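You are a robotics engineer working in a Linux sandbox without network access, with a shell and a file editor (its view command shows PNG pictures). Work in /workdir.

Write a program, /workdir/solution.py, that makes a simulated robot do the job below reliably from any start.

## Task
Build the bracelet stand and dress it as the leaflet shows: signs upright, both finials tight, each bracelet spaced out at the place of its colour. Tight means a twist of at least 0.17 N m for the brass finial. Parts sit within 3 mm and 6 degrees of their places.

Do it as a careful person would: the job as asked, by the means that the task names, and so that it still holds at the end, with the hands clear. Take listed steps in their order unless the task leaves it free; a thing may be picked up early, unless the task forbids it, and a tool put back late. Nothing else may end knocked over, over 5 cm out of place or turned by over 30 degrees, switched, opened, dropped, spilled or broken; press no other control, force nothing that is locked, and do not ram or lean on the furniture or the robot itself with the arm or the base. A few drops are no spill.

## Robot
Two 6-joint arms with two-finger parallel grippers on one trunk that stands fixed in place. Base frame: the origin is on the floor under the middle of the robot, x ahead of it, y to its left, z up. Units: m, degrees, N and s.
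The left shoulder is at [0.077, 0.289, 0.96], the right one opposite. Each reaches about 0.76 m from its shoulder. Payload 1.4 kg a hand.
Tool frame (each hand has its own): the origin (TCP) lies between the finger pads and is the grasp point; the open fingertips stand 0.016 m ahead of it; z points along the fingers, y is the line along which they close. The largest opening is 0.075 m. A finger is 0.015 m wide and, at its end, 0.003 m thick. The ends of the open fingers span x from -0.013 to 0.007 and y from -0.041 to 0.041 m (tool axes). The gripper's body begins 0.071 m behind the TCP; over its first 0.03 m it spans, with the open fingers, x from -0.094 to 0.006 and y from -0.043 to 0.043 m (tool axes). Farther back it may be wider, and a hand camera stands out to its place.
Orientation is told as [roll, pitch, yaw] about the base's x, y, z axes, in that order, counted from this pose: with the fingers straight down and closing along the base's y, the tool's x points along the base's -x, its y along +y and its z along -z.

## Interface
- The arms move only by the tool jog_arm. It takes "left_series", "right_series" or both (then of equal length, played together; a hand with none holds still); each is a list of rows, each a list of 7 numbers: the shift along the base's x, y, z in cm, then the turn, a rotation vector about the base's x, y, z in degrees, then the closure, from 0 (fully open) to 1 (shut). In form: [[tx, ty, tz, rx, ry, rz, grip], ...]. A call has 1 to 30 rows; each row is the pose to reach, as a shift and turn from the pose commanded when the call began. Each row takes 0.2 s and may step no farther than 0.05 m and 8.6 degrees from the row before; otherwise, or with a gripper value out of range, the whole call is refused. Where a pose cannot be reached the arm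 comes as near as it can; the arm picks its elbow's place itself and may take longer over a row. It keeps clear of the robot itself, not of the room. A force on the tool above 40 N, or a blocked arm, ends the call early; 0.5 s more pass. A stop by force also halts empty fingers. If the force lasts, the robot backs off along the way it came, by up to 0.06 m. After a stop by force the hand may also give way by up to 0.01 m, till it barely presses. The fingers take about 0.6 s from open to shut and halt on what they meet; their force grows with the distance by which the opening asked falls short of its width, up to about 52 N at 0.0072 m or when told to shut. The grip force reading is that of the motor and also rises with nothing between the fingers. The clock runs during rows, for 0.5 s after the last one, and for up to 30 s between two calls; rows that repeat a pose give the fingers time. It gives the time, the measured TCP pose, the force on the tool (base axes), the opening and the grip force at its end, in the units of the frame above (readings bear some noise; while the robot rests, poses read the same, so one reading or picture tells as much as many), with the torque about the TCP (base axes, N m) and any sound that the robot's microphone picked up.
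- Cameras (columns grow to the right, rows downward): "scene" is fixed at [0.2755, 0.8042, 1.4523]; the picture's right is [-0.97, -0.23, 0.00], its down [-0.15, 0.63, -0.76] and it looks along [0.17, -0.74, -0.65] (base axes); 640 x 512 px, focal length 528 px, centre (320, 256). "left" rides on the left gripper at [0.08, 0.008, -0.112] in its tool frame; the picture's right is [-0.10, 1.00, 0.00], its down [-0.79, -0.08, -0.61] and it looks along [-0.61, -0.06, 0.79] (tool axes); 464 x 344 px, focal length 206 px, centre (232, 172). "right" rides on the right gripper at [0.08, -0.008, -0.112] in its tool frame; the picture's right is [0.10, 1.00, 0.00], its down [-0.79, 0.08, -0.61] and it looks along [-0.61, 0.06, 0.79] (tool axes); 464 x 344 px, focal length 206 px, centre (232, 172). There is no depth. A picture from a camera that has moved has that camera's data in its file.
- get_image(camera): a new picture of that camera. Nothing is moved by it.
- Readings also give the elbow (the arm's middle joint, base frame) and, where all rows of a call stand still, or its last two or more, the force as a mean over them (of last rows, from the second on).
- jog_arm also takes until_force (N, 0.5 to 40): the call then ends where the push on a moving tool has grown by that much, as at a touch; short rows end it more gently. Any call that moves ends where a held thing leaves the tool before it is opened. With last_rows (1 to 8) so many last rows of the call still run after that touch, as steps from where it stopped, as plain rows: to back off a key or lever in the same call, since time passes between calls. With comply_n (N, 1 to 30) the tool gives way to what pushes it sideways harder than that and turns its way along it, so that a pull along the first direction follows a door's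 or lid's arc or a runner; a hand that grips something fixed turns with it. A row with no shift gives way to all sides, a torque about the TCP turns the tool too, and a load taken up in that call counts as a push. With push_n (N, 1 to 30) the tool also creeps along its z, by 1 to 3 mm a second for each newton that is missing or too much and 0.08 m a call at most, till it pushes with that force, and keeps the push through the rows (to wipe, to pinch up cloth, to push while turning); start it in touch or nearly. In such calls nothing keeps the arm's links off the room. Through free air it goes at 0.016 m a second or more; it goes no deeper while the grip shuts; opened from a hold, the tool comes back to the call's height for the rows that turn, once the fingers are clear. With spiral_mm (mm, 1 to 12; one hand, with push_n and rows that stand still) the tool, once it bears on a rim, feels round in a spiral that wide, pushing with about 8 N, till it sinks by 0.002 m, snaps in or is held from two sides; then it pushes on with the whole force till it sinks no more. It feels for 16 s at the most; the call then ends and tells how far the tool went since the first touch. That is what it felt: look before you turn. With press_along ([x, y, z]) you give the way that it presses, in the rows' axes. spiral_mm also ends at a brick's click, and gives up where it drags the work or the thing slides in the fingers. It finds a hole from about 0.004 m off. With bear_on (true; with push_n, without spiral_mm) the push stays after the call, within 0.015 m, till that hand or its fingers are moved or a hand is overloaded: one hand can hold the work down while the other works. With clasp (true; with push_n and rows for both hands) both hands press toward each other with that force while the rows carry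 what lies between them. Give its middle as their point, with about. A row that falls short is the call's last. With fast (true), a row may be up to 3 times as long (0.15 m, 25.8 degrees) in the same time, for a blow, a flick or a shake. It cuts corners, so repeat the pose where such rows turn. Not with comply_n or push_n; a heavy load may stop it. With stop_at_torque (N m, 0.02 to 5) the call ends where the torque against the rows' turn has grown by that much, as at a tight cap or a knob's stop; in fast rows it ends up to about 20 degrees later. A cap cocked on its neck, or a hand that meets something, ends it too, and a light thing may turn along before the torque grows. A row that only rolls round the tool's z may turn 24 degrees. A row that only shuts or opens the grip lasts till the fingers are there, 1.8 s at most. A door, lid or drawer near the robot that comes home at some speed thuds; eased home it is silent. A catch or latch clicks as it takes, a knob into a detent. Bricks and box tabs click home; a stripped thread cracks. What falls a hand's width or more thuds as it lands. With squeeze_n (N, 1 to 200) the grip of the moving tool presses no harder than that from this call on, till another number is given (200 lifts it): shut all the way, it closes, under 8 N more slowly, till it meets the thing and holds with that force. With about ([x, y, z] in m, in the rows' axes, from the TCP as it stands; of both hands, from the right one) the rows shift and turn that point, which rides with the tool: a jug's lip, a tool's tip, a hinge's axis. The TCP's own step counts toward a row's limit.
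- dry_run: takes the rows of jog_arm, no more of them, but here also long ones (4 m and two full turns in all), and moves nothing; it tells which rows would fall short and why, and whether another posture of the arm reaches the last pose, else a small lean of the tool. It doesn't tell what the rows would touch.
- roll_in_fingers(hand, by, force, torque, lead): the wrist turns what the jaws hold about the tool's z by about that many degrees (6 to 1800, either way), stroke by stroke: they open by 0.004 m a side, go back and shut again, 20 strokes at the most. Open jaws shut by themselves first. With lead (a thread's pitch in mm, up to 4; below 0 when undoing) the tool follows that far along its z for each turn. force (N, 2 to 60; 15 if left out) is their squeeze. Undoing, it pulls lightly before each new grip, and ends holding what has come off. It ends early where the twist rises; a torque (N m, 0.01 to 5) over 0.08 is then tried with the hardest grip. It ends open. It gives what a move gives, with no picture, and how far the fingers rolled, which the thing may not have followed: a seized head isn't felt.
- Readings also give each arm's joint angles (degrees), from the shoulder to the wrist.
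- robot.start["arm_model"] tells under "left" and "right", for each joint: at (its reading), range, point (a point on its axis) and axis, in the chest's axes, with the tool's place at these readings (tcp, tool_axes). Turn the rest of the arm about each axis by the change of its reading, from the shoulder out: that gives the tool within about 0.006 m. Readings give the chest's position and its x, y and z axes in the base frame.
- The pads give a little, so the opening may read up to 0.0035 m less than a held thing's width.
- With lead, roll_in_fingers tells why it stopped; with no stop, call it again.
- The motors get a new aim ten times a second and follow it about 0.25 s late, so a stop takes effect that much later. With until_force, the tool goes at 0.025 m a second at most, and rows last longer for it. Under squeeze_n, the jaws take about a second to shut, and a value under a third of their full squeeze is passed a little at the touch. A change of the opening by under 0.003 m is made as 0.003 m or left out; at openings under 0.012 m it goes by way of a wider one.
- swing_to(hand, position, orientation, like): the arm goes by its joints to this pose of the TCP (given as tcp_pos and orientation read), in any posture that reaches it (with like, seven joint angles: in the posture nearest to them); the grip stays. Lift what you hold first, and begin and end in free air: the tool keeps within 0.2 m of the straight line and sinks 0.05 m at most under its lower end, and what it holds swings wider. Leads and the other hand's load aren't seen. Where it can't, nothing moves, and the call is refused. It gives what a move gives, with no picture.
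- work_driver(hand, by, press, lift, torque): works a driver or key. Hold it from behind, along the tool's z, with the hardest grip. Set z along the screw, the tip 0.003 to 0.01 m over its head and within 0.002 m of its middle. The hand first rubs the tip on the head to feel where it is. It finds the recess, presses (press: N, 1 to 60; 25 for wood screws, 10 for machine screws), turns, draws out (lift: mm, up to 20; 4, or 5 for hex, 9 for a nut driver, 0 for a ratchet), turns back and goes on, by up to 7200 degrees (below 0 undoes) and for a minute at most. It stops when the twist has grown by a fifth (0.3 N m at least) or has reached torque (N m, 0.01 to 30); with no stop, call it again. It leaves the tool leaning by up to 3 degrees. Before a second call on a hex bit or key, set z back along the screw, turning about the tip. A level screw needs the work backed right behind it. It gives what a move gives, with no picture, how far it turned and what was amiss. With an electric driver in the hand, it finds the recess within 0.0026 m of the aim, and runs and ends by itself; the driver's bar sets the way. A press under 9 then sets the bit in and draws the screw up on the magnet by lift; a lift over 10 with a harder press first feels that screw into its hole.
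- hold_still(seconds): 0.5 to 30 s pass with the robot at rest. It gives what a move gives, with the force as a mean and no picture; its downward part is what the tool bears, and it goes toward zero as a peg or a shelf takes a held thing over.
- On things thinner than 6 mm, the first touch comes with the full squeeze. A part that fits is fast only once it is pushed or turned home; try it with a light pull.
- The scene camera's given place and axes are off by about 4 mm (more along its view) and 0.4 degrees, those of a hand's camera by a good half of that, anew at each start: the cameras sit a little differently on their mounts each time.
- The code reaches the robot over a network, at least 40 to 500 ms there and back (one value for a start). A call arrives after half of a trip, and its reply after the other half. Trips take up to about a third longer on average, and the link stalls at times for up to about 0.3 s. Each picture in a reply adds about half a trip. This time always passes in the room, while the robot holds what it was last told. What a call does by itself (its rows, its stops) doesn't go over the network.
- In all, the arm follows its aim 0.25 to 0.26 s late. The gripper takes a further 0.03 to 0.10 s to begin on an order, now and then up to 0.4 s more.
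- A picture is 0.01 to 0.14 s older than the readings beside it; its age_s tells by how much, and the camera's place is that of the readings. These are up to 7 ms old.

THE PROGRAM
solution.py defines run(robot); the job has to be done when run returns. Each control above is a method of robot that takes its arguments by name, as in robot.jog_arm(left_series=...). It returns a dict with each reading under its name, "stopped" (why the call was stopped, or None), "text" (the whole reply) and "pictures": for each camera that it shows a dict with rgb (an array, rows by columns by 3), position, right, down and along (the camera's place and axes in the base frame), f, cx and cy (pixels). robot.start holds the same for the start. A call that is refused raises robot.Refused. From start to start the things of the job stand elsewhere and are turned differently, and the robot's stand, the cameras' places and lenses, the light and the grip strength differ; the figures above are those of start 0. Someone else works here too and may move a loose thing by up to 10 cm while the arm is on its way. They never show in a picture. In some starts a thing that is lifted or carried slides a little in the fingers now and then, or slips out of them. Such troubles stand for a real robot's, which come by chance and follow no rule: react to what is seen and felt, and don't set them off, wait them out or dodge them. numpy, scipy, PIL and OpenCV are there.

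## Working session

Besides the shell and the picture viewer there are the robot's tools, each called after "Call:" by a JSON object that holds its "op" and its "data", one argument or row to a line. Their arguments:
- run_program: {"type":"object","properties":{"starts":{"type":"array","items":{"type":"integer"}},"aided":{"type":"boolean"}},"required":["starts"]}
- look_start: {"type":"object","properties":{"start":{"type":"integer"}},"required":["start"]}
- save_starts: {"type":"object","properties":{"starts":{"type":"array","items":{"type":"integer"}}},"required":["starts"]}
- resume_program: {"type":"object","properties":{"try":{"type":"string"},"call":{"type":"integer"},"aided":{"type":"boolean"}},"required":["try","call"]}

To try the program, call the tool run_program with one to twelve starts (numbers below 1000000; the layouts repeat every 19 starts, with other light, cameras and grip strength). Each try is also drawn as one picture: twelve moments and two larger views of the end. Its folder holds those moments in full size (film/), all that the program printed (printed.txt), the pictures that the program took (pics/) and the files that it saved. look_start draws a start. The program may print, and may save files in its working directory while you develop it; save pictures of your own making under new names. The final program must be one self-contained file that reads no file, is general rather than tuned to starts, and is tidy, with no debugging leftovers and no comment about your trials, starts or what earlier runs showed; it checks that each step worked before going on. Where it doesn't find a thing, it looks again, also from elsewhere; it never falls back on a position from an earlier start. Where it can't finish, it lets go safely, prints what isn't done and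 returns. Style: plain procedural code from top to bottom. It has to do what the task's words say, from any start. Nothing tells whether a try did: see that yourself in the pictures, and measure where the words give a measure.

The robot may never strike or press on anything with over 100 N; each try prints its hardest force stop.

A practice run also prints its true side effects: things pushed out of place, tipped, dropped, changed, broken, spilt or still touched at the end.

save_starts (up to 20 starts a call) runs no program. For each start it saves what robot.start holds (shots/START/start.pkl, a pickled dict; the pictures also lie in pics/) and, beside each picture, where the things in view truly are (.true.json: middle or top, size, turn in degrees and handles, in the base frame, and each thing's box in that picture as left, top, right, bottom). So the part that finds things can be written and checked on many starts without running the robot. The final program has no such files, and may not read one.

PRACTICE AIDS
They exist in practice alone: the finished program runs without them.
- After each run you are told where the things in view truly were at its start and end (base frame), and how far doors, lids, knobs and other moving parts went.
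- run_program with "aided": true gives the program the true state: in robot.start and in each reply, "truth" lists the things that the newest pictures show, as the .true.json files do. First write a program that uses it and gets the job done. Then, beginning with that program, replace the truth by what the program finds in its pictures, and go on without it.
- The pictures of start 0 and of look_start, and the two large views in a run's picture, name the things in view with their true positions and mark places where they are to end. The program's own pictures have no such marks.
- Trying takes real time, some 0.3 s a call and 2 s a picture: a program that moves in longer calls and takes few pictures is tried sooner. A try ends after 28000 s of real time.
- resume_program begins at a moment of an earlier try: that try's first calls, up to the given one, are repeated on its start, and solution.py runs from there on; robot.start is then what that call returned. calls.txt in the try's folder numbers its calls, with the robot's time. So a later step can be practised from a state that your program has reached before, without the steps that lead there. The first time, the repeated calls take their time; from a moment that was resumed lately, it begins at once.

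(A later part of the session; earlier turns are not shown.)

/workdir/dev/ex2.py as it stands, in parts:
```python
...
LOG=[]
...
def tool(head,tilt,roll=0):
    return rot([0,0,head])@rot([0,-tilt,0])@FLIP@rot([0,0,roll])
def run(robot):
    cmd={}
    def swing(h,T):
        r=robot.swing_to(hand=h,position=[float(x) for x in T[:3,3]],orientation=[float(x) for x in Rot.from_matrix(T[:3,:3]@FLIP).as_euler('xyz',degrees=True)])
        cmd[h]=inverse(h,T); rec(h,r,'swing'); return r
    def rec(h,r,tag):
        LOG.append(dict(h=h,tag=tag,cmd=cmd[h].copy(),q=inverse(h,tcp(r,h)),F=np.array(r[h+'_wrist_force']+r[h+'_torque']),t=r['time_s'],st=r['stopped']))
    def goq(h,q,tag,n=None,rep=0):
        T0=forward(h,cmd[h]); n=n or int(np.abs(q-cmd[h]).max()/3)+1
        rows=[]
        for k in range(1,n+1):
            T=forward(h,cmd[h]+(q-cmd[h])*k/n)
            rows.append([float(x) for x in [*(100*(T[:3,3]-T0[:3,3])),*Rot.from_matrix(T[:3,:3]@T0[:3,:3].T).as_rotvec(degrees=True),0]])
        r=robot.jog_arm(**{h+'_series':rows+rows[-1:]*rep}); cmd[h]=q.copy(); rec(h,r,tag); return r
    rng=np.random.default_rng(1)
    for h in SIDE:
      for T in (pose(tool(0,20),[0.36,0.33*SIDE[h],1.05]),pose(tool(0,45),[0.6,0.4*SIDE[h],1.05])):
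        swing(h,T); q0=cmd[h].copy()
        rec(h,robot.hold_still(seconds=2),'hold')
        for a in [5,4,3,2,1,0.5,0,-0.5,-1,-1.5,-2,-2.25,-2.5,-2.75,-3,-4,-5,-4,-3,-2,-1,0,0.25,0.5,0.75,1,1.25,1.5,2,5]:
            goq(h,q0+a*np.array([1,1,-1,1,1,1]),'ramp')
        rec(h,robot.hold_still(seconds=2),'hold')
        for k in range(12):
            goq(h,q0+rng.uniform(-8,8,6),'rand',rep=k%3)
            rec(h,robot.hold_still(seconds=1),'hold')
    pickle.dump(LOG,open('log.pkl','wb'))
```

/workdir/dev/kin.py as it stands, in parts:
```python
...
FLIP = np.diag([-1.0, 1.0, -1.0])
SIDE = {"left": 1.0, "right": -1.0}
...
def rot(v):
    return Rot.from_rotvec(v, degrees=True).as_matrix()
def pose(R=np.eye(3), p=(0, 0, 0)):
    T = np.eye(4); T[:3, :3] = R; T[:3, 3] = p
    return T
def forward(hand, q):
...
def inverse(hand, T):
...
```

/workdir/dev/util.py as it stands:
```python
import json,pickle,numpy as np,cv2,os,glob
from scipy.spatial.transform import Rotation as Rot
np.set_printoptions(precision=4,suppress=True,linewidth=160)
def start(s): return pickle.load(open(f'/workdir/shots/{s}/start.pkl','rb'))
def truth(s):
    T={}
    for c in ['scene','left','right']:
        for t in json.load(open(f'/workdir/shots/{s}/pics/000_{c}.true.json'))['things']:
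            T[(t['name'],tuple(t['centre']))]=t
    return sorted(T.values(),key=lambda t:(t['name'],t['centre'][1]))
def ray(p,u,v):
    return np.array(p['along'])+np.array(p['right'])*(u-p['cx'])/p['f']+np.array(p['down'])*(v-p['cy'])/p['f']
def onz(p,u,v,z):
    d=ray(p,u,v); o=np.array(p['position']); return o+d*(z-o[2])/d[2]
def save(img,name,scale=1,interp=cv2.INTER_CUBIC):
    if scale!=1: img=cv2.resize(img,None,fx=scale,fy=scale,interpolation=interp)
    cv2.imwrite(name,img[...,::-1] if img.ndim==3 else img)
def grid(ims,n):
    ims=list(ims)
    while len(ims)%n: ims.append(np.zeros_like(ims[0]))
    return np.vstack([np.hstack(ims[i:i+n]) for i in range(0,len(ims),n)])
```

```bash
cd /workdir/dev; cat > an2.py <<'E'
from util import *; from kin import *
np.set_printoptions(precision=2)
def jac(h,q):
    J=np.zeros((6,6)); T=forward(h,q)
    for i in range(6):
        d=np.zeros(6); d[i]=0.01; T2=forward(h,q+d)
        J[:3,i]=(T2[:3,3]-T[:3,3])/np.radians(.01); J[3:,i]=Rot.from_matrix(T2[:3,:3]@T[:3,:3].T).as_rotvec()/np.radians(.01)
    return J
L=pickle.load(open('../runs/005_start0/log.pkl','rb'))
for i,r in enumerate(L[:57]):
    print(r['tag'],r['t'],r['cmd']-L[0]['cmd'],r['q']-r['cmd'],jac(r['h'],r['q']).T@r['F'])
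for f in ('0','17'):
  L=pickle.load(open(f'../runs/005_start{f}/log.pkl','rb'))
  for h in SIDE:
    E=np.array([r['q']-r['cmd'] for r in L if r['h']==h]); Tq=np.array([jac(h,r['q']).T@r['F'] for r in L if r['h']==h])
    for j in range(6):
        k=np.polyfit(np.radians(E[:,j]),Tq[:,j],1); print(f,h,j,k,np.std(Tq[:,j]-np.polyval(k,np.radians(E[:,j]))).round(2),np.percentile(E[:,j],[5,95]))
E
python3 an2.py
```

```text
swing 1.3 [0. 0. 0. 0. 0. 0.] [ 0.32  0.16 -1.35  1.2   1.2   3.03] [ 0.32 -0.75 -1.28 -0.53 -0.17  0.14]
hold 4.1 [0. 0. 0. 0. 0. 0.] [ 0.16  0.24 -0.95  1.14  0.83  1.07] [-0.18 -0.78 -1.27 -0.47  0.12  0.08]
ramp 5.2 [ 5.  5. -5.  5.  5.  5.] [-0.43 -1.04  1.55 -1.69 -1.17 -1.5 ] [-0.58  1.    2.38  1.42  0.28 -0.11]
ramp 6.2 [ 4.  4. -4.  4.  4.  4.] [ 0.31  0.02  0.45 -0.14  0.32  0.1 ] [ 0.06  0.08  0.13  0.07 -0.03 -0.02]
ramp 7.1 [ 3.  3. -3.  3.  3.  3.] [ 0.7   0.87 -0.39  0.76  0.89  1.  ] [ 0.61 -0.6  -1.92 -1.28 -0.28  0.13]
ramp 8.1 [ 2.  2. -2.  2.  2.  2.] [ 0.56  1.33 -0.81  1.04  0.86  1.3 ] [ 0.2  -0.81 -2.36 -1.52 -0.07  0.13]
ramp 9.0 [ 1.  1. -1.  1.  1.  1.] [ 0.79  1.47 -1.02  1.21  1.08  1.19] [ 0.36 -0.58 -2.2  -1.54 -0.19  0.16]
ramp 10.0 [ 0.5  0.5 -0.5  0.5  0.5  0.5] [ 0.58  1.53 -1.16  1.24  0.7   0.93] [ 0.37 -0.64 -2.42 -1.71 -0.18  0.09]
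ramp 10.9 [0. 0. 0. 0. 0. 0.] [ 0.56  1.17 -0.81  1.09  0.68  0.95] [ 0.54 -0.58 -2.13 -1.47 -0.31  0.2 ]
ramp 11.9 [-0.5 -0.5  0.5 -0.5 -0.5 -0.5] [ 0.85  1.57 -1.28  1.38  0.96  1.17] [-0.08 -0.46 -2.11 -1.55  0.05  0.11]
ramp 12.8 [-1. -1.  1. -1. -1. -1.] [ 0.81  1.24 -0.8   1.07  0.99  1.37] [ 0.54 -0.36 -2.   -1.53 -0.3   0.16]
ramp 13.8 [-1.5 -1.5  1.5 -1.5 -1.5 -1.5] [ 0.6   1.32 -1.15  1.22  0.71  1.03] [ 0.45 -0.69 -2.23 -1.47 -0.27  0.16]
ramp 14.8 [-2. -2.  2. -2. -2. -2.] [ 0.98  1.25 -0.92  1.08  0.95  1.25] [ 0.5  -0.89 -2.42 -1.5  -0.32  0.17]
ramp 15.7 [-2.25 -2.25  2.25 -2.25 -2.25 -2.25] [ 0.64  1.3  -0.84  1.05  0.84  1.15] [ 0.74 -0.68 -2.18 -1.42 -0.43  0.21]
ramp 16.7 [-2.5 -2.5  2.5 -2.5 -2.5 -2.5] [ 0.55  1.29 -0.84  1.06  0.63  1.08] [ 0.74 -0.46 -2.25 -1.65 -0.46  0.2 ]
ramp 17.6 [-2.75 -2.75  2.75 -2.75 -2.75 -2.75] [ 0.69  1.1  -0.73  0.89  0.88  1.26] [ 0.26 -0.3  -1.64 -1.23 -0.15  0.14]
ramp 18.6 [-3. -3.  3. -3. -3. -3.] [ 0.62  1.19 -0.89  1.07  0.75  0.85] [ 0.15 -0.77 -2.25 -1.42 -0.1   0.09]
ramp 19.5 [-4. -4.  4. -4. -4. -4.] [ 0.44  1.17 -0.87  1.2   0.87  1.08] [ 0.55 -0.35 -2.   -1.52 -0.36  0.19]
ramp 20.5 [-5. -5.  5. -5. -5. -5.] [ 0.63  0.89 -0.75  1.13  0.93  1.14] [ 0.28 -0.69 -2.22 -1.43 -0.21  0.13]
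ramp 21.4 [-4. -4.  4. -4. -4. -4.] [-0.04 -0.11  0.36 -0.08 -0.12  0.09] [-0.27  0.36  1.03  0.67  0.12  0.02]
ramp 22.5 [-3. -3.  3. -3. -3. -3.] [-0.62 -0.92  1.29 -0.94 -0.82 -0.82] [-0.31  0.56  2.51  1.85  0.18 -0.09]
ramp 23.4 [-2. -2.  2. -2. -2. -2.] [-0.32 -0.78  1.08 -1.06 -0.72 -1.05] [-0.37  0.62  2.32  1.63  0.3  -0.18]
ramp 24.4 [-1. -1.  1. -1. -1. -1.] [-0.71 -1.08  1.58 -1.27 -0.95 -1.08] [-0.44  0.78  2.64  1.79  0.28 -0.13]
ramp 25.4 [0. 0. 0. 0. 0. 0.] [-0.44 -0.89  1.25 -1.37 -0.84 -0.84] [-0.32  1.27  2.6   1.36  0.2  -0.1 ]
ramp 26.3 [ 0.25  0.25 -0.25  0.25  0.25  0.25] [-0.54 -0.58  0.87 -0.9  -0.69 -0.79] [-0.11  0.94  2.27  1.3   0.04 -0.09]
ramp 27.3 [ 0.5  0.5 -0.5  0.5  0.5  0.5] [-0.52 -0.88  1.18 -1.07 -0.84 -0.79] [-0.37  0.9   2.23  1.29  0.27 -0.17]
ramp 28.2 [ 0.75  0.75 -0.75  0.75  0.75  0.75] [-0.65 -0.9   1.3  -1.04 -0.91 -0.94] [-0.51  1.1   2.59  1.52  0.28 -0.19]
ramp 29.4 [ 1.  1. -1.  1.  1.  1.] [-0.66 -0.64  0.96 -0.93 -0.85 -0.98] [-0.37  0.64  1.95  1.28  0.2  -0.17]
ramp 30.3 [ 1.25  1.25 -1.25  1.25  1.25  1.25] [-0.51 -0.83  1.13 -1.1  -0.76 -0.86] [-0.21  0.59  1.9   1.22  0.09 -0.09]
ramp 31.3 [ 1.5  1.5 -1.5  1.5  1.5  1.5] [-0.62 -0.8   1.23 -1.08 -0.89 -0.89] [-0.53  0.96  2.74  1.76  0.32 -0.16]
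ramp 32.2 [ 2.  2. -2.  2.  2.  2.] [-0.45 -0.9   1.24 -1.04 -0.73 -1.05] [-0.3   0.92  2.49  1.55  0.16 -0.14]
ramp 33.4 [ 5.  5. -5.  5.  5.  5.] [-0.33 -1.05  1.39 -1.42 -0.85 -1.12] [-0.52  0.99  2.44  1.48  0.24 -0.17]
hold 36.1 [ 5.  5. -5.  5.  5.  5.] [-0.33 -0.86  1.07 -0.87 -0.41 -0.65] [-0.69  1.13  2.52  1.45  0.26 -0.15]
rand 37.5 [ 0.19  7.21 -5.69  7.18 -3.01 -1.23] [ 0.61 -0.88  1.08 -1.19  1.28  1.48] [ 0.61  0.51  1.94  1.36 -0.3   0.18]
hold 39.2 [ 0.19  7.21 -5.69  7.18 -3.01 -1.23] [ 0.42 -0.87  1.04 -0.94  0.37  0.9 ] [ 0.68  0.73  2.37  1.55 -0.33  0.23]
rand 41.2 [ 5.24 -1.45  0.79 -7.56  4.06  0.61] [-0.33  1.08 -0.89  1.36 -0.71 -0.61] [-0.28 -0.67 -1.83 -1.16  0.12 -0.16]
hold 42.9 [ 5.24 -1.45  0.79 -7.56  4.06  0.61] [-0.36  1.03 -0.84  1.26 -0.73 -0.62] [-0.19 -0.45 -1.26 -0.79  0.11 -0.13]
rand 44.9 [-2.72  4.61 -3.15 -0.74 -5.86 -1.55] [ 0.44 -0.86  1.16 -1.13  0.54  0.79] [ 0.51  1.    2.5   1.58 -0.13  0.17]
hold 46.6 [-2.72  4.61 -3.15 -0.74 -5.86 -1.55] [ 0.39 -0.79  1.04 -1.07  0.42  0.74] [ 0.6   1.16  2.66  1.63 -0.2   0.17]
rand 48.2 [-4.74 -3.8   4.01 -3.51 -0.24  7.69] [ 0.74  0.95 -0.73  1.05 -0.82 -1.32] [ 0.14 -0.6  -2.13 -1.41 -0.11 -0.04]
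hold 50.0 [-4.74 -3.8   4.01 -3.51 -0.24  7.69] [ 0.5   0.95 -0.61  0.71 -0.74 -0.89] [ 0.46 -0.5  -1.78 -1.2  -0.31 -0.01]
rand 51.9 [ 7.39  3.6   0.66 -3.57 -5.43  7.52] [-0.32 -0.96  1.45  0.75  0.83 -0.47] [-0.21  0.86  2.38  1.67  0.31 -0.09]
hold 53.7 [ 7.39  3.6   0.66 -3.57 -5.43  7.52] [-0.3  -0.99  1.47  0.67  0.81 -0.55] [ 0.04  0.89  2.3   1.54  0.17 -0.07]
rand 55.6 [ 0.26 -6.15  1.98  4.43  1.81  6.68] [ 0.47  0.76 -0.03 -1.02 -0.84  0.12] [ 0.45  0.01 -1.03 -1.06 -0.34  0.11]
hold 57.4 [ 0.26 -6.15  1.98  4.43  1.81  6.68] [ 0.45  0.74 -0.01 -1.02 -0.81  0.19] [ 0.53  0.07 -0.77 -0.86 -0.35  0.07]
rand 58.9 [-7.37  0.46 -0.65 -7.    2.26  5.64] [ 0.71 -0.73  1.47  1.24 -0.39  1.12] [ 0.34  1.17  2.56  1.67 -0.23  0.12]
hold 60.7 [-7.37  0.46 -0.65 -7.    2.26  5.64] [ 0.71 -0.7   1.38  0.7  -0.38  1.12] [ 0.44  0.81  2.38  1.76 -0.3   0.16]
rand 62.2 [ 1.49 -3.84  5.44  0.15  0.17  4.05] [-0.41  1.01 -0.33 -1.53  0.67  1.  ] [-0.4  -0.73 -2.13 -1.47  0.21  0.05]
hold 64.0 [ 1.49 -3.84  5.44  0.15  0.17  4.05] [-0.4   0.97 -0.26 -1.55  0.64  0.92] [-0.28 -0.66 -2.38 -1.75  0.15  0.06]
rand 65.8 [-5.63  5.11  2.93  4.59 -4.93  4.84] [ 0.37 -0.37  0.86 -0.96  0.61  0.24] [ 0.66  0.61  1.84  1.09 -0.26  0.13]
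hold 67.5 [-5.63  5.11  2.93  4.59 -4.93  4.84] [ 0.36 -0.32  0.78 -0.94  0.61  0.23] [ 0.38  0.52  1.78  1.1  -0.04  0.05]
rand 69.2 [-4.94 -6.7   5.68  5.78  6.02 -0.45] [-0.07  0.48 -0.76 -0.8  -0.96  1.27] [ 0.06 -0.69 -1.66 -1.   -0.09  0.11]
hold 70.9 [-4.94 -6.7   5.68  5.78  6.02 -0.45] [-0.07  0.49 -0.7  -0.82 -0.48  1.17] [-0.21 -0.26 -1.55 -1.3   0.07  0.07]
rand 72.3 [-3.62 -7.89  2.33  3.52  5.37 -3.49] [-0.26  0.71  1.55  0.71  0.1   1.17] [-0.5   0.86  1.09  0.34  0.18  0.04]
hold 74.0 [-3.62 -7.89  2.33  3.52  5.37 -3.49] [-0.22  0.73  1.48  0.74  0.15  1.01] [-0.23  0.77  0.9   0.21  0.02  0.09]
rand 76.0 [-4.56  2.23  4.88  7.42 -5.59 -0.28] [ 0.43 -0.95 -0.35 -1.17  0.77 -0.87] [ 0.33 -0.49 -0.65 -0.23 -0.11 -0.04]
hold 77.7 [-4.56  2.23  4.88  7.42 -5.59 -0.28] [ 0.42 -1.   -0.28 -1.19  0.77 -0.88] [ 0.45 -0.7  -0.92 -0.3  -0.22 -0.  ]
0 left 0 [37.67  0.02] 0.31 [-0.66  0.72]
0 left 1 [-32.67   0.21] 1.01 [-1.69  2.22]
0 left 2 [129.71  -0.41] 0.94 [-1.27  1.56]
0 left 3 [-61.44  -0.04] 1.56 [-1.53  1.41]
0 left 4 [-3.95 -0.02] 0.19 [-0.89  0.99]
0 left 5 [5.19 0.01] 0.08 [-1.21  1.26]
0 right 0 [23.98  0.01] 0.3 [-0.54  0.7 ]
0 right 1 [-40.57   0.36] 0.91 [-1.56  2.07]
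0 right 2 [125.61  -0.3 ] 1.08 [-1.09  1.89]
0 right 3 [-67.69   0.02] 1.68 [-1.66  1.3 ]
0 right 4 [-1.14 -0.01] 0.16 [-1.07  1.16]
0 right 5 [4.18 0.  ] 0.08 [-1.04  1.18]
17 left 0 [32.97 -0.03] 0.29 [-0.64  0.7 ]
17 left 1 [-29.71   0.18] 1.02 [-1.71  1.99]
17 left 2 [106.49  -0.57] 1.5 [-1.03  2.14]
17 left 3 [-54.18  -0.1 ] 1.69 [-1.56  1.26]
17 left 4 [-0.09  0.01] 0.18 [-1.02  1.15]
17 left 5 [ 4.92 -0.01] 0.07 [-0.95  1.02]
17 right 0 [34.64  0.01] 0.33 [-0.56  0.67]
17 right 1 [-38.39   0.18] 0.9 [-1.53  2.07]
17 right 2 [123.12  -0.48] 1.31 [-1.15  1.7 ]
17 right 3 [-50.02  -0.03] 1.8 [-1.85  1.48]
17 right 4 [-2.71 -0.01] 0.18 [-1.03  1.15]
17 right 5 [5.63 0.  ] 0.09 [-1.15  1.11]
```

```bash
cd /workdir; python3 - <<'E'
s=open('dev/ex2.py').read()
head=s[:s.index("    rng=np.random")]
open('dev/exhead2.py','w').write(head)
body='''
    h='left'; sg=np.array([1,1,-1,1,1,1])
    swing(h,pose(tool(0,20),[0.40,0.33,1.0])); q0=cmd[h].copy()
    goq(h,q0+3*sg,'go',rep=3)
    for k in range(1,26): goq(h,q0+(3+0.1*k)*sg,'fine')
    for k in range(6): rec(h,robot.hold_still(seconds=0.5),'hold')
    goq(h,q0,'back',rep=3)
    for k in range(6): rec(h,robot.hold_still(seconds=0.5),'hold')
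    for k in range(6):
        goq(h,q0+5*sg,'up',n=10,rep=4)
        goq(h,q0,'down',n=10,rep=4)
    for k in range(4):
        goq(h,q0+5*sg,'upf',n=1,rep=4)
        goq(h,q0,'downf',n=1,rep=4)
    rng=np.random.default_rng(0)
    for k in range(10):
        T0=forward(h,cmd[h]); rows=[]; q1=q0+rng.uniform(-3,3,6)
        for i,a in enumerate([0,0]+[(2.0-0.12*i)*(-1)**i for i in range(14)]+[0,0]):
            T=forward(h,q1+a*sg*np.array([.6,1,1,1,.9,1]))
            rows.append([float(x) for x in [*(100*(T[:3,3]-T0[:3,3])),*Rot.from_matrix(T[:3,:3]@T0[:3,:3].T).as_rotvec(degrees=True),0]])
        try:
            r=robot.jog_arm(left_series=rows,fast=True); cmd[h]=q1; rec(h,r,'dither')
        except robot.Refused as e: print(e)
    pickle.dump(LOG,open('log.pkl','wb'))
'''
open('solution.py','w').write(open('dev/kin.py').read()+head+body)
E
```

```text
(no output)
```

Call:
{"op": "run_program", "data": {
  "starts": [0]
}}

```text
start 0: the program ran to its end; ended at 144 s after 70 calls; force stops 0; side effects: none; picture: runs/006_start0/film.png
truly, at the start (base frame, m): weighted stand base middle [0.494, -0.024, 0.754], turned -90.0 degrees; short oak post middle [0.605, 0.15, 0.809], turned -90.0 degrees; square brass collar middle [0.349, 0.079, 0.744], turned -104.0 degrees; velvet bar middle [0.489, 0.331, 0.763], turned 101.0 degrees; tall oak post middle [0.605, 0.21, 0.852], turned -90.0 degrees; square brass collar middle [0.734, 0.279, 0.744], turned -11.0 degrees; velvet bar middle [0.502, -0.278, 0.763], turned 101.0 degrees; sign plate middle [0.61, -0.295, 0.773], turned -90.0 degrees; sign plate middle [0.65, -0.295, 0.773], turned -90.0 degrees; sign plate middle [0.57, -0.295, 0.773], turned -90.0 degrees; wide laced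 bracelet middle [0.398, -0.386, 0.778], turned -87.0 degrees; wide laced bracelet middle [0.307, 0.161, 0.75], turned 171.0 degrees; wide laced bracelet middle [0.385, 0.274, 0.778], turned -90.0 degrees; wide laced bracelet middle [0.377, -0.189, 0.75], turned -69.0 degrees; wide laced bracelet middle [0.385, 0.226, 0.778], turned -90.0 degrees; wide laced bracelet middle [0.375, 0.412, 0.75], turned 70.0 degrees
truly, at the end (base frame, m): weighted stand base middle [0.494, -0.024, 0.754], turned -90.0 degrees; short oak post middle [0.605, 0.15, 0.809], turned -90.0 degrees; square brass collar middle [0.349, 0.079, 0.744], turned -104.0 degrees; velvet bar middle [0.489, 0.331, 0.763], turned 101.0 degrees; tall oak post middle [0.605, 0.21, 0.852], turned -90.0 degrees; square brass collar middle [0.734, 0.279, 0.744], turned -11.0 degrees; velvet bar middle [0.502, -0.278, 0.763], turned 101.0 degrees; sign plate middle [0.61, -0.295, 0.773], turned -90.0 degrees; sign plate middle [0.65, -0.295, 0.773], turned -90.0 degrees; sign plate middle [0.57, -0.295, 0.773], turned -90.0 degrees; wide laced bracelet middle [0.398, -0.386, 0.778], turned -87.0 degrees; wide laced bracelet middle [0.307, 0.161, 0.75], turned 171.0 degrees; wide laced bracelet middle [0.385, 0.274, 0.778], turned -90.0 degrees; wide laced bracelet middle [0.377, -0.189, 0.75], turned -69.0 degrees; wide laced bracelet middle [0.385, 0.226, 0.778], turned -90.0 degrees; wide laced bracelet middle [0.375, 0.412, 0.75], turned 70.0 degrees
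```

```bash
cd /workdir/dev; python3 -c "
from util import *
np.set_printoptions(precision=2)
L=pickle.load(open(sorted(glob.glob('../runs/*/log.pkl'))[-1],'rb'))
for i,r in enumerate(L): print(r['tag'],r['t'],(r['q']-L[0]['cmd']) if r['tag'] in('fine','hold') else r['q']-r['cmd'])
"
```

```text
swing 1.3 [ 0.02  0.71 -1.11  1.74  0.98  3.1 ]
go 3.0 [-0.35 -1.26  1.51 -1.19 -0.56 -1.02]
fine 4.0 [ 2.63  2.13 -2.1   2.24  2.44  2.25]
fine 5.0 [ 2.67  2.16 -2.12  2.33  2.52  2.48]
fine 5.9 [ 2.67  2.18 -2.17  2.36  2.52  2.48]
fine 6.9 [ 2.69  2.18 -2.19  2.38  2.52  2.49]
fine 7.8 [ 3.1   2.41 -2.15  2.4   2.9   2.69]
fine 8.8 [ 3.15  2.49 -2.29  2.56  3.15  2.83]
fine 9.7 [ 3.17  2.49 -2.31  2.58  3.15  2.85]
fine 10.7 [ 3.31  2.67 -2.47  2.86  3.2   2.98]
fine 11.6 [ 3.4   2.72 -2.49  2.94  3.16  3.16]
fine 12.6 [ 3.47  2.72 -2.54  2.99  3.18  3.23]
fine 13.5 [ 3.5   2.74 -2.56  2.99  3.19  3.26]
fine 14.5 [ 3.76  3.28 -3.06  3.35  3.65  3.41]
fine 15.4 [ 3.78  3.27 -3.09  3.59  3.66  3.42]
fine 16.4 [ 3.79  3.29 -3.14  3.62  3.66  3.44]
fine 17.4 [ 3.79  3.22 -3.07  3.52  3.66  3.44]
fine 18.3 [ 3.95  3.26 -3.12  3.53  3.7   3.59]
fine 19.3 [ 4.39  3.57 -3.41  3.9   4.08  3.81]
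fine 20.2 [ 4.42  3.58 -3.42  4.01  4.22  3.94]
fine 21.2 [ 4.44  3.61 -3.47  4.04  4.22  3.96]
fine 22.1 [ 4.45  3.63 -3.5   4.05  4.23  3.97]
fine 23.1 [ 4.57  3.62 -3.4   3.96  4.26  4.09]
fine 24.0 [ 4.71  4.05 -4.08  4.41  4.5   4.22]
fine 25.0 [ 4.83  4.17 -4.26  4.68  4.63  4.33]
fine 25.9 [ 4.94  4.15 -4.21  4.66  4.66  4.45]
fine 26.9 [ 4.91  4.17 -4.24  4.66  4.55  4.41]
hold 28.1 [ 4.93  4.17 -4.24  4.66  4.56  4.43]
hold 29.4 [ 4.95  4.2  -4.27  4.67  4.56  4.45]
hold 30.7 [ 4.96  4.2  -4.27  4.67  4.57  4.46]
hold 31.9 [ 5.03  4.19 -4.29  4.69  4.66  4.43]
hold 33.2 [ 5.08  4.26 -4.39  4.73  4.67  4.48]
hold 34.4 [ 5.1   4.26 -4.39  4.73  4.68  4.5 ]
back 36.2 [ 0.66  0.7  -0.43  0.87  1.01  1.16]
hold 37.4 [ 0.64  0.7  -0.41  0.84  1.    1.14]
hold 38.7 [ 0.64  0.68 -0.39  0.84  1.    1.14]
hold 39.9 [ 0.64  0.65 -0.34  0.82  1.    1.14]
hold 41.2 [ 0.62  0.63 -0.29  0.79  0.99  1.12]
hold 42.4 [ 0.62  0.61 -0.26  0.79  0.99  1.12]
hold 43.7 [ 0.62  0.61 -0.24  0.77  0.99  1.12]
up 47.2 [-0.31 -1.05  0.94 -0.6  -0.35 -0.61]
down 50.8 [ 0.6   1.36 -0.96  1.27  0.5   0.71]
up 54.3 [-0.38 -1.04  1.14 -0.71 -0.47 -0.67]
down 57.9 [ 0.5   1.42 -1.1   1.25  0.49  0.71]
up 61.5 [-0.28 -1.42  1.53 -0.82 -0.45 -0.57]
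down 65.0 [ 0.67  1.16 -0.85  1.35  0.62  0.77]
up 68.6 [-0.54 -1.32  1.35 -1.04 -0.72 -0.83]
down 72.1 [ 0.49  0.99 -0.56  1.05  0.32  0.51]
up 75.7 [-0.58 -1.48  1.57 -1.02 -0.79 -1.06]
down 79.2 [ 0.43  1.27 -0.96  1.35  0.45  0.55]
up 82.8 [-0.24 -1.17  1.08 -0.62 -0.36 -0.64]
down 86.3 [ 0.47  1.22 -0.85  1.3   0.49  0.68]
upf 88.1 [-0.11 -1.1   1.28 -0.9  -0.36 -0.99]
downf 89.8 [ 0.44  1.16 -0.73  0.91  0.95  0.94]
upf 91.6 [ 0.04 -0.95  1.3  -0.88 -0.45 -0.94]
downf 93.3 [ 0.45  0.91 -0.64  0.75  1.07  1.05]
upf 95.1 [-0.08 -1.37  1.86 -1.41 -0.43 -0.86]
downf 96.8 [ 0.29  0.78 -0.28  0.85  0.74  0.61]
upf 98.6 [ 0.04 -1.1   1.26 -0.79 -0.45 -0.94]
downf 100.3 [ 0.38  1.05 -0.79  1.1   0.6   0.79]
dither 104.7 [-0.09  0.57 -0.03  0.48 -0.01 -0.25]
dither 109.0 [ 0.01 -0.46  0.21 -0.23  0.01  0.32]
dither 113.4 [ 0.11  0.42  0.09  0.57  0.09 -0.03]
dither 117.8 [ 0.16  0.07 -0.1   0.48  0.08 -0.2 ]
dither 122.1 [-0.02  0.29 -0.04 -0.19  0.22 -0.01]
dither 126.5 [-0.14  0.2   0.45  0.44  0.13  0.4 ]
dither 130.8 [ 0.29 -0.17  0.1   0.35  0.14  0.18]
dither 135.2 [-0.08  0.61  0.24 -0.16  0.21 -0.32]
dither 139.5 [ 0.11  0.02 -0.29  0.76 -0.12  0.29]
dither 143.9 [-0.06  0.44  0.37 -0.13  0.21  0.2 ]
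```

```bash
cd /workdir; cat > dev/exhead3.py <<'E'
import pickle
LOG=[]
def tcp(r,h): return pose(Rot.from_euler('xyz',r[h+'_orientation'],degrees=True).as_matrix()@FLIP,r[h+'_tcp_pos'])
def tool(head,tilt,roll=0):
    return rot([0,0,head])@rot([0,-tilt,0])@FLIP@rot([0,0,roll])
def run(robot):
    cmd={h:tcp(robot.start,h) for h in SIDE}; last={}
    def swing(h,T):
        r=robot.swing_to(hand=h,position=[float(x) for x in T[:3,3]],orientation=[float(x) for x in Rot.from_matrix(T[:3,:3]@FLIP).as_euler('xyz',degrees=True)])
        cmd[h]=T; last['r']=r; return r
    def go(h,T,grip=0,step=0.04,**k):
        d=T[:3,3]-cmd[h][:3,3]; w=Rot.from_matrix(T[:3,:3]@cmd[h][:3,:3].T).as_rotvec(degrees=True)
        n=int(max(np.linalg.norm(d)/step,np.linalg.norm(w)/8,1))+1
        rows=[[*(d*100*k/n),*(w*k/n),grip] for k in list(range(1,n+1))+[n,n]]
        r=robot.jog_arm(**{h+'_series':[[float(x) for x in row] for row in rows]},**k)
        cmd[h]=T; last['r']=r
        return r
    def say(h,r): print(h,r[h+'_tcp_pos'],r[h+'_wrist_force'],r[h+'_torque'],r[h+'_width'],r['stopped'],r.get('sound'))
    def snap(c):
        r=robot.get_image(camera=c); r['read']=last.get('r'); LOG.append(r)
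E
cat > /tmp/body.py <<'E'
    swing('left',pose(tool(0,0,0),[0.36,0.09,1.06]))
    swing('right',pose(tool(90,55,0),[0.40,-0.08,1.22])); snap('right')
    swing('right',pose(tool(90,55,0),[0.40,-0.08,1.12])); snap('right')
    go('left',pose(tool(0,0,0),[0.36,0.09,1.06]),1); snap('right'); snap('left')
    swing('left',pose(tool(-90,0,0),[0.40,0.09,1.06])); snap('right')
    go('left',pose(tool(-90,0,0),[0.40,0.09,1.06]),0); snap('right')
    swing('left',pose(tool(0,0,0),[0.3,0.4,1.06]))
    swing('right',pose(tool(30,20),[0.38,-0.10,0.9]))
    go('right',pose(tool(30,20),[0.38,-0.10,0.9]),1)
    say('right',go('right',pose(tool(30,20),[0.40,-0.10,0.765]),1))
    for y in np.arange(-0.09,0.06,0.015):
        say('right',go('right',pose(tool(30,20),[0.40,y,0.765]),1,step=0.01))
    go('right',pose(tool(30,20),[0.38,0,0.9]),1)
    go('right',pose(tool(0,10),[0.26,-0.14,0.9]),1);snap('scene')
    go('right',pose(tool(0,10),[0.255,-0.135,0.757]),1)
    for y in np.arange(-0.15,-0.25,-0.015):
        say('right',go('right',pose(tool(0,10),[0.255,y,0.757]),1,step=0.01))
    go('right',pose(tool(0,10),[0.26,-0.2,0.9]),1)
    go('right',pose(tool(0,25),[0.51,-0.12,0.9]),1)
    go('right',pose(tool(0,25),[0.51,-0.135,0.757]),1)
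    for y in np.arange(-0.15,-0.22,-0.015):
        say('right',go('right',pose(tool(0,25),[0.51,y,0.757]),1,step=0.01))
    go('right',pose(tool(0,25),[0.51,-0.15,0.9]),1)
    go('right',pose(tool(0,0),[0.3,-0.4,1.0]),1);snap('scene')
    pickle.dump(LOG,open('log.pkl','wb'))
E
cat dev/kin.py dev/exhead3.py /tmp/body.py > solution.py
```

```text
(no output)
```

Call:
{"op": "run_program", "data": {
  "starts": [4]
}}

```text
start 4: the program crashed; ended at 0 s after 1 calls; force stops 0; side effects: none; picture: runs/007_start4/film.png
truly, at the start (base frame, m): weighted stand base middle [0.47, 0.049, 0.754], turned -180.0 degrees; short oak post middle [0.505, 0.25, 0.809], turned -90.0 degrees; square brass collar middle [0.689, 0.288, 0.744], turned 63.0 degrees; velvet bar middle [0.42, 0.368, 0.763], turned -107.0 degrees; tall oak post middle [0.505, 0.31, 0.852], turned -90.0 degrees; square brass collar middle [0.602, 0.448, 0.744], turned 89.0 degrees; velvet bar middle [0.361, -0.432, 0.763], turned -165.0 degrees; sign plate middle [0.51, -0.195, 0.773], turned -90.0 degrees; sign plate middle [0.55, -0.195, 0.773], turned -90.0 degrees; sign plate middle [0.47, -0.195, 0.773], turned -90.0 degrees; wide laced bracelet middle [0.364, -0.248, 0.75], turned 36.0 degrees; wide laced bracelet middle [0.291, 0.091, 0.75], turned -140.0 degrees; wide laced bracelet middle [0.262, 0.41, 0.778], turned -95.0 degrees; wide laced bracelet middle [0.253, -0.088, 0.75], turned -84.0 degrees; wide laced bracelet middle [0.258, 0.362, 0.778], turned -95.0 degrees; wide laced bracelet middle [0.266, 0.458, 0.778], turned -95.0 degrees
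truly, at the end (base frame, m): weighted stand base middle [0.47, 0.049, 0.754], turned -180.0 degrees; short oak post middle [0.505, 0.25, 0.809], turned -90.0 degrees; square brass collar middle [0.689, 0.288, 0.744], turned 63.0 degrees; velvet bar middle [0.42, 0.368, 0.763], turned -107.0 degrees; tall oak post middle [0.505, 0.31, 0.852], turned -90.0 degrees; square brass collar middle [0.602, 0.448, 0.744], turned 89.0 degrees; velvet bar middle [0.361, -0.432, 0.763], turned -165.0 degrees; sign plate middle [0.51, -0.195, 0.773], turned -90.0 degrees; sign plate middle [0.55, -0.195, 0.773], turned -90.0 degrees; sign plate middle [0.47, -0.195, 0.773], turned -90.0 degrees; wide laced bracelet middle [0.364, -0.248, 0.75], turned 36.0 degrees; wide laced bracelet middle [0.291, 0.091, 0.75], turned -140.0 degrees; wide laced bracelet middle [0.262, 0.41, 0.778], turned -95.0 degrees; wide laced bracelet middle [0.253, -0.088, 0.75], turned -84.0 degrees; wide laced bracelet middle [0.258, 0.362, 0.778], turned -95.0 degrees; wide laced bracelet middle [0.266, 0.458, 0.778], turned -95.0 degrees
Traceback (most recent call last):
  File "solution.py", line 60, in run
    swing('left',pose(tool(0,0,0),[0.36,0.09,1.06]))
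    ~~~~~^^^^^^^^^^^^^^^^^^^^^^^^^^^^^^^^^^^^^^^^^^^
  File "solution.py", line 48, in swing
    r=robot.swing_to(hand=h,position=[float(x) for x in T[:3,3]],orientation=[float(x) for x in Rot.from_matrix(T[:3,:3]@FLIP).as_euler('xyz',degrees=True)])
Refused: it found no way there; nothing moved
```

```bash
cd /workdir; sed -i 's/\[0.36,0.09,1.06\]/[0.33,0.12,0.98]/g; s/\[0.40,0.09,1.06\]/[0.37,0.14,0.98]/g; s/\[0.40,-0.08,1.22\]/[0.37,-0.05,1.14]/; s/\[0.40,-0.08,1.12\]/[0.37,-0.05,1.04]/; s/\[0.3,0.4,1.06\]/[0.3,0.4,1.0]/; s/tool(-90,0,0)/tool(-80,0,0)/; s/tool(90,55,0)/tool(80,55,0)/' /tmp/body.py; cat dev/kin.py dev/exhead3.py /tmp/body.py > solution.py; python3 - <<'E'
exec(open('/workdir/solution.py').read())
import re
np.set_printoptions(precision=0,suppress=True)
for l in open('/tmp/body.py'):
    m=re.search(r"(swing|go)\('(\w+)',(pose\(tool\(.*?\),\[.*?\]\))",l)
    if m: y=0; print(m.group(3),inverse(m.group(2),eval(m.group(3))))
E
```

```text
pose(tool(0,0,0),[0.33,0.12,0.98]) [30. 20. 81. 79. 90. 30.]
pose(tool(80,55,0),[0.37,-0.05,1.14]) [ 26.   6.  73.  61.  48. -38.]
pose(tool(80,55,0),[0.37,-0.05,1.04]) [ 26.   1. 102.  37.  48. -38.]
pose(tool(0,0,0),[0.33,0.12,0.98]) [30. 20. 81. 79. 90. 30.]
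pose(tool(-80,0,0),[0.37,0.14,0.98]) [ 33.  24.  76.  80.  90. -47.]
pose(tool(-80,0,0),[0.37,0.14,0.98]) [ 33.  24.  76.  80.  90. -47.]
pose(tool(0,0,0),[0.3,0.4,1.0]) [-19.   6.  93.  80.  90. -19.]
pose(tool(30,20),[0.38,-0.10,0.9]) [ 32.  16. 104.  40.  91.   2.]
pose(tool(30,20),[0.38,-0.10,0.9]) [ 32.  16. 104.  40.  91.   2.]
pose(tool(30,20),[0.40,-0.10,0.765]) [ 30.  34. 112.  13.  90.   0.]
pose(tool(30,20),[0.40,y,0.765]) [42. 45. 94. 22. 94. 11.]
pose(tool(30,20),[0.38,0,0.9]) [44. 30. 85. 46. 95. 13.]
pose(tool(0,10),[0.26,-0.14,0.9]) [ 37.  -0. 123.  50.  96.  36.]
pose(tool(0,10),[0.255,-0.135,0.757]) [ 38.  20. 138.  14.  96.  38.]
pose(tool(0,10),[0.255,y,0.757]) [ 55.  36. 111.  27.  98.  55.]
pose(tool(0,10),[0.26,-0.2,0.9]) [ 25.  -8. 129.  49.  94.  25.]
pose(tool(0,25),[0.51,-0.12,0.9]) [ 23.  37.  75.  45. 100.  21.]
pose(tool(0,25),[0.51,-0.135,0.757]) [21. 47. 91. 18. 99. 20.]
pose(tool(0,25),[0.51,y,0.757]) [ 36.  62.  62.  35. 104.  33.]
pose(tool(0,25),[0.51,-0.15,0.9]) [20. 34. 79. 43. 98. 18.]
pose(tool(0,0),[0.3,-0.4,1.0]) [-19.   6.  93.  80.  90. -19.]
```

Call:
{"op": "run_program", "data": {
  "starts": [4]
}}

```text
start 4: the program ran to its end; ended at 62 s after 48 calls; force stops 0; side effects: bar tray2 was pushed out of place; picture: runs/008_start4/film.png
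truly, at the start (base frame, m): weighted stand base middle [0.47, 0.049, 0.754], turned -180.0 degrees; short oak post middle [0.505, 0.25, 0.809], turned -90.0 degrees; square brass collar middle [0.689, 0.288, 0.744], turned 63.0 degrees; velvet bar middle [0.42, 0.368, 0.763], turned -107.0 degrees; tall oak post middle [0.505, 0.31, 0.852], turned -90.0 degrees; square brass collar middle [0.602, 0.448, 0.744], turned 89.0 degrees; velvet bar middle [0.361, -0.432, 0.763], turned -165.0 degrees; sign plate middle [0.51, -0.195, 0.773], turned -90.0 degrees; sign plate middle [0.55, -0.195, 0.773], turned -90.0 degrees; sign plate middle [0.47, -0.195, 0.773], turned -90.0 degrees; wide laced bracelet middle [0.364, -0.248, 0.75], turned 36.0 degrees; wide laced bracelet middle [0.291, 0.091, 0.75], turned -140.0 degrees; wide laced bracelet middle [0.262, 0.41, 0.778], turned -95.0 degrees; wide laced bracelet middle [0.253, -0.088, 0.75], turned -84.0 degrees; wide laced bracelet middle [0.258, 0.362, 0.778], turned -95.0 degrees; wide laced bracelet middle [0.266, 0.458, 0.778], turned -95.0 degrees
truly, at the end (base frame, m): weighted stand base middle [0.481, 0.097, 0.754], turned 173.0 degrees; short oak post middle [0.505, 0.25, 0.809], turned -90.0 degrees; square brass collar middle [0.689, 0.288, 0.744], turned 63.0 degrees; velvet bar middle [0.42, 0.368, 0.763], turned -107.0 degrees; tall oak post middle [0.505, 0.31, 0.852], turned -90.0 degrees; square brass collar middle [0.602, 0.448, 0.744], turned 89.0 degrees; velvet bar middle [0.364, -0.442, 0.763], turned -147.0 degrees; sign plate middle [0.51, -0.196, 0.773], turned -90.0 degrees; sign plate middle [0.55, -0.195, 0.773], turned -90.0 degrees; sign plate middle [0.47, -0.195, 0.773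], turned -90.0 degrees; wide laced bracelet middle [0.364, -0.248, 0.75], turned 36.0 degrees; wide laced bracelet middle [0.291, 0.091, 0.75], turned -140.0 degrees; wide laced bracelet middle [0.262, 0.41, 0.778], turned -95.0 degrees; wide laced bracelet middle [0.253, -0.088, 0.75], turned -84.0 degrees; wide laced bracelet middle [0.258, 0.362, 0.778], turned -95.0 degrees; wide laced bracelet middle [0.266, 0.458, 0.778], turned -95.0 degrees
right [0.4003, -0.0936, 0.777] [-0.4, 0.7, 3.1] [-0.03, 0.1, -0.06] 0.0 None None
right [0.3966, -0.0928, 0.7707] [-5.0, -3.9, 2.3] [0.03, 0.1, 0.06] 0.0 None None
right [0.3983, -0.077, 0.7702] [-6.7, -4.7, 0.8] [0.06, -0.02, 0.11] 0.0 None None
right [0.4012, -0.0607, 0.7706] [-5.9, -5.8, 1.1] [0.1, -0.09, 0.08] 0.0 None None
right [0.4011, -0.0572, 0.7703] [-5.7, -8.4, 3.5] [0.11, -0.11, 0.05] 0.0 None None
right [0.4007, -0.0558, 0.7705] [-5.8, -11.1, 4.1] [0.12, -0.07, 0.07] 0.0 None None
right [0.4005, -0.0546, 0.7705] [-6.2, -13.2, 5.7] [0.15, -0.1, 0.02] 0.0 None None
right [0.3995, -0.0518, 0.7709] [-6.9, -15.7, 6.6] [0.18, -0.12, -0.02] 0.0 None None
right [0.398, -0.0279, 0.7714] [-7.3, -11.9, 5.6] [0.0, -0.2, 0.0] 0.0 None None
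right [0.3974, -0.0269, 0.7715] [-7.4, -16.4, 7.7] [0.13, -0.14, 0.07] 0.0 None None
right [0.3978, 0.0013, 0.772] [-6.6, -12.8, 5.2] [0.03, -0.15, -0.04] 0.0 None None
right [0.2553, -0.1448, 0.7707] [2.6, 6.7, -0.5] [-0.09, 0.04, -0.08] 0.0 None None
right [0.2558, -0.1598, 0.7707] [3.3, 5.5, -2.2] [-0.08, 0.03, -0.09] 0.0 None None
right [0.2549, -0.1759, 0.7706] [3.7, 5.2, -0.9] [-0.09, 0.06, -0.12] 0.0 None None
right [0.2556, -0.191, 0.7704] [3.2, 4.7, -2.0] [-0.1, 0.06, -0.07] 0.0 None None
right [0.2549, -0.2071, 0.7707] [4.1, 4.2, -3.0] [-0.09, 0.03, -0.08] 0.0 None None
right [0.2553, -0.2215, 0.7701] [3.9, 4.3, -3.2] [-0.07, 0.09, -0.06] 0.0 None None
right [0.2541, -0.2365, 0.7698] [4.4, 4.2, -2.7] [-0.09, 0.09, -0.06] 0.0 None None
right [0.5116, -0.1485, 0.7776] [4.0, 1.7, 1.1] [-0.08, 0.11, -0.07] 0.0 None None
right [0.5113, -0.1537, 0.7733] [5.4, 5.4, 0.8] [-0.08, 0.07, -0.13] 0.0 None None
right [0.5121, -0.1551, 0.7729] [7.5, 8.1, -0.3] [-0.2, 0.1, -0.15] 0.0 None None
right [0.5136, -0.1575, 0.7759] [6.6, 10.5, 1.4] [-0.31, 0.11, -0.14] 0.0 None None
right [0.515, -0.1607, 0.7796] [6.3, 10.4, 2.5] [-0.37, 0.09, -0.15] 0.0 None None
```

```bash
cd /workdir/dev; python3 -c "
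from util import *
L=pickle.load(open(sorted(glob.glob('../runs/*/log.pkl'))[-1],'rb'))
ims=[list(r['pictures'].values())[0]['rgb'] for r in L]
g=lambda a:(255*(a/255.)**0.55).astype(np.uint8)
save(grid([g(i) for i in ims[:6]],3),'/tmp/a.png',1.4)
"
```

```text
(no output)
```

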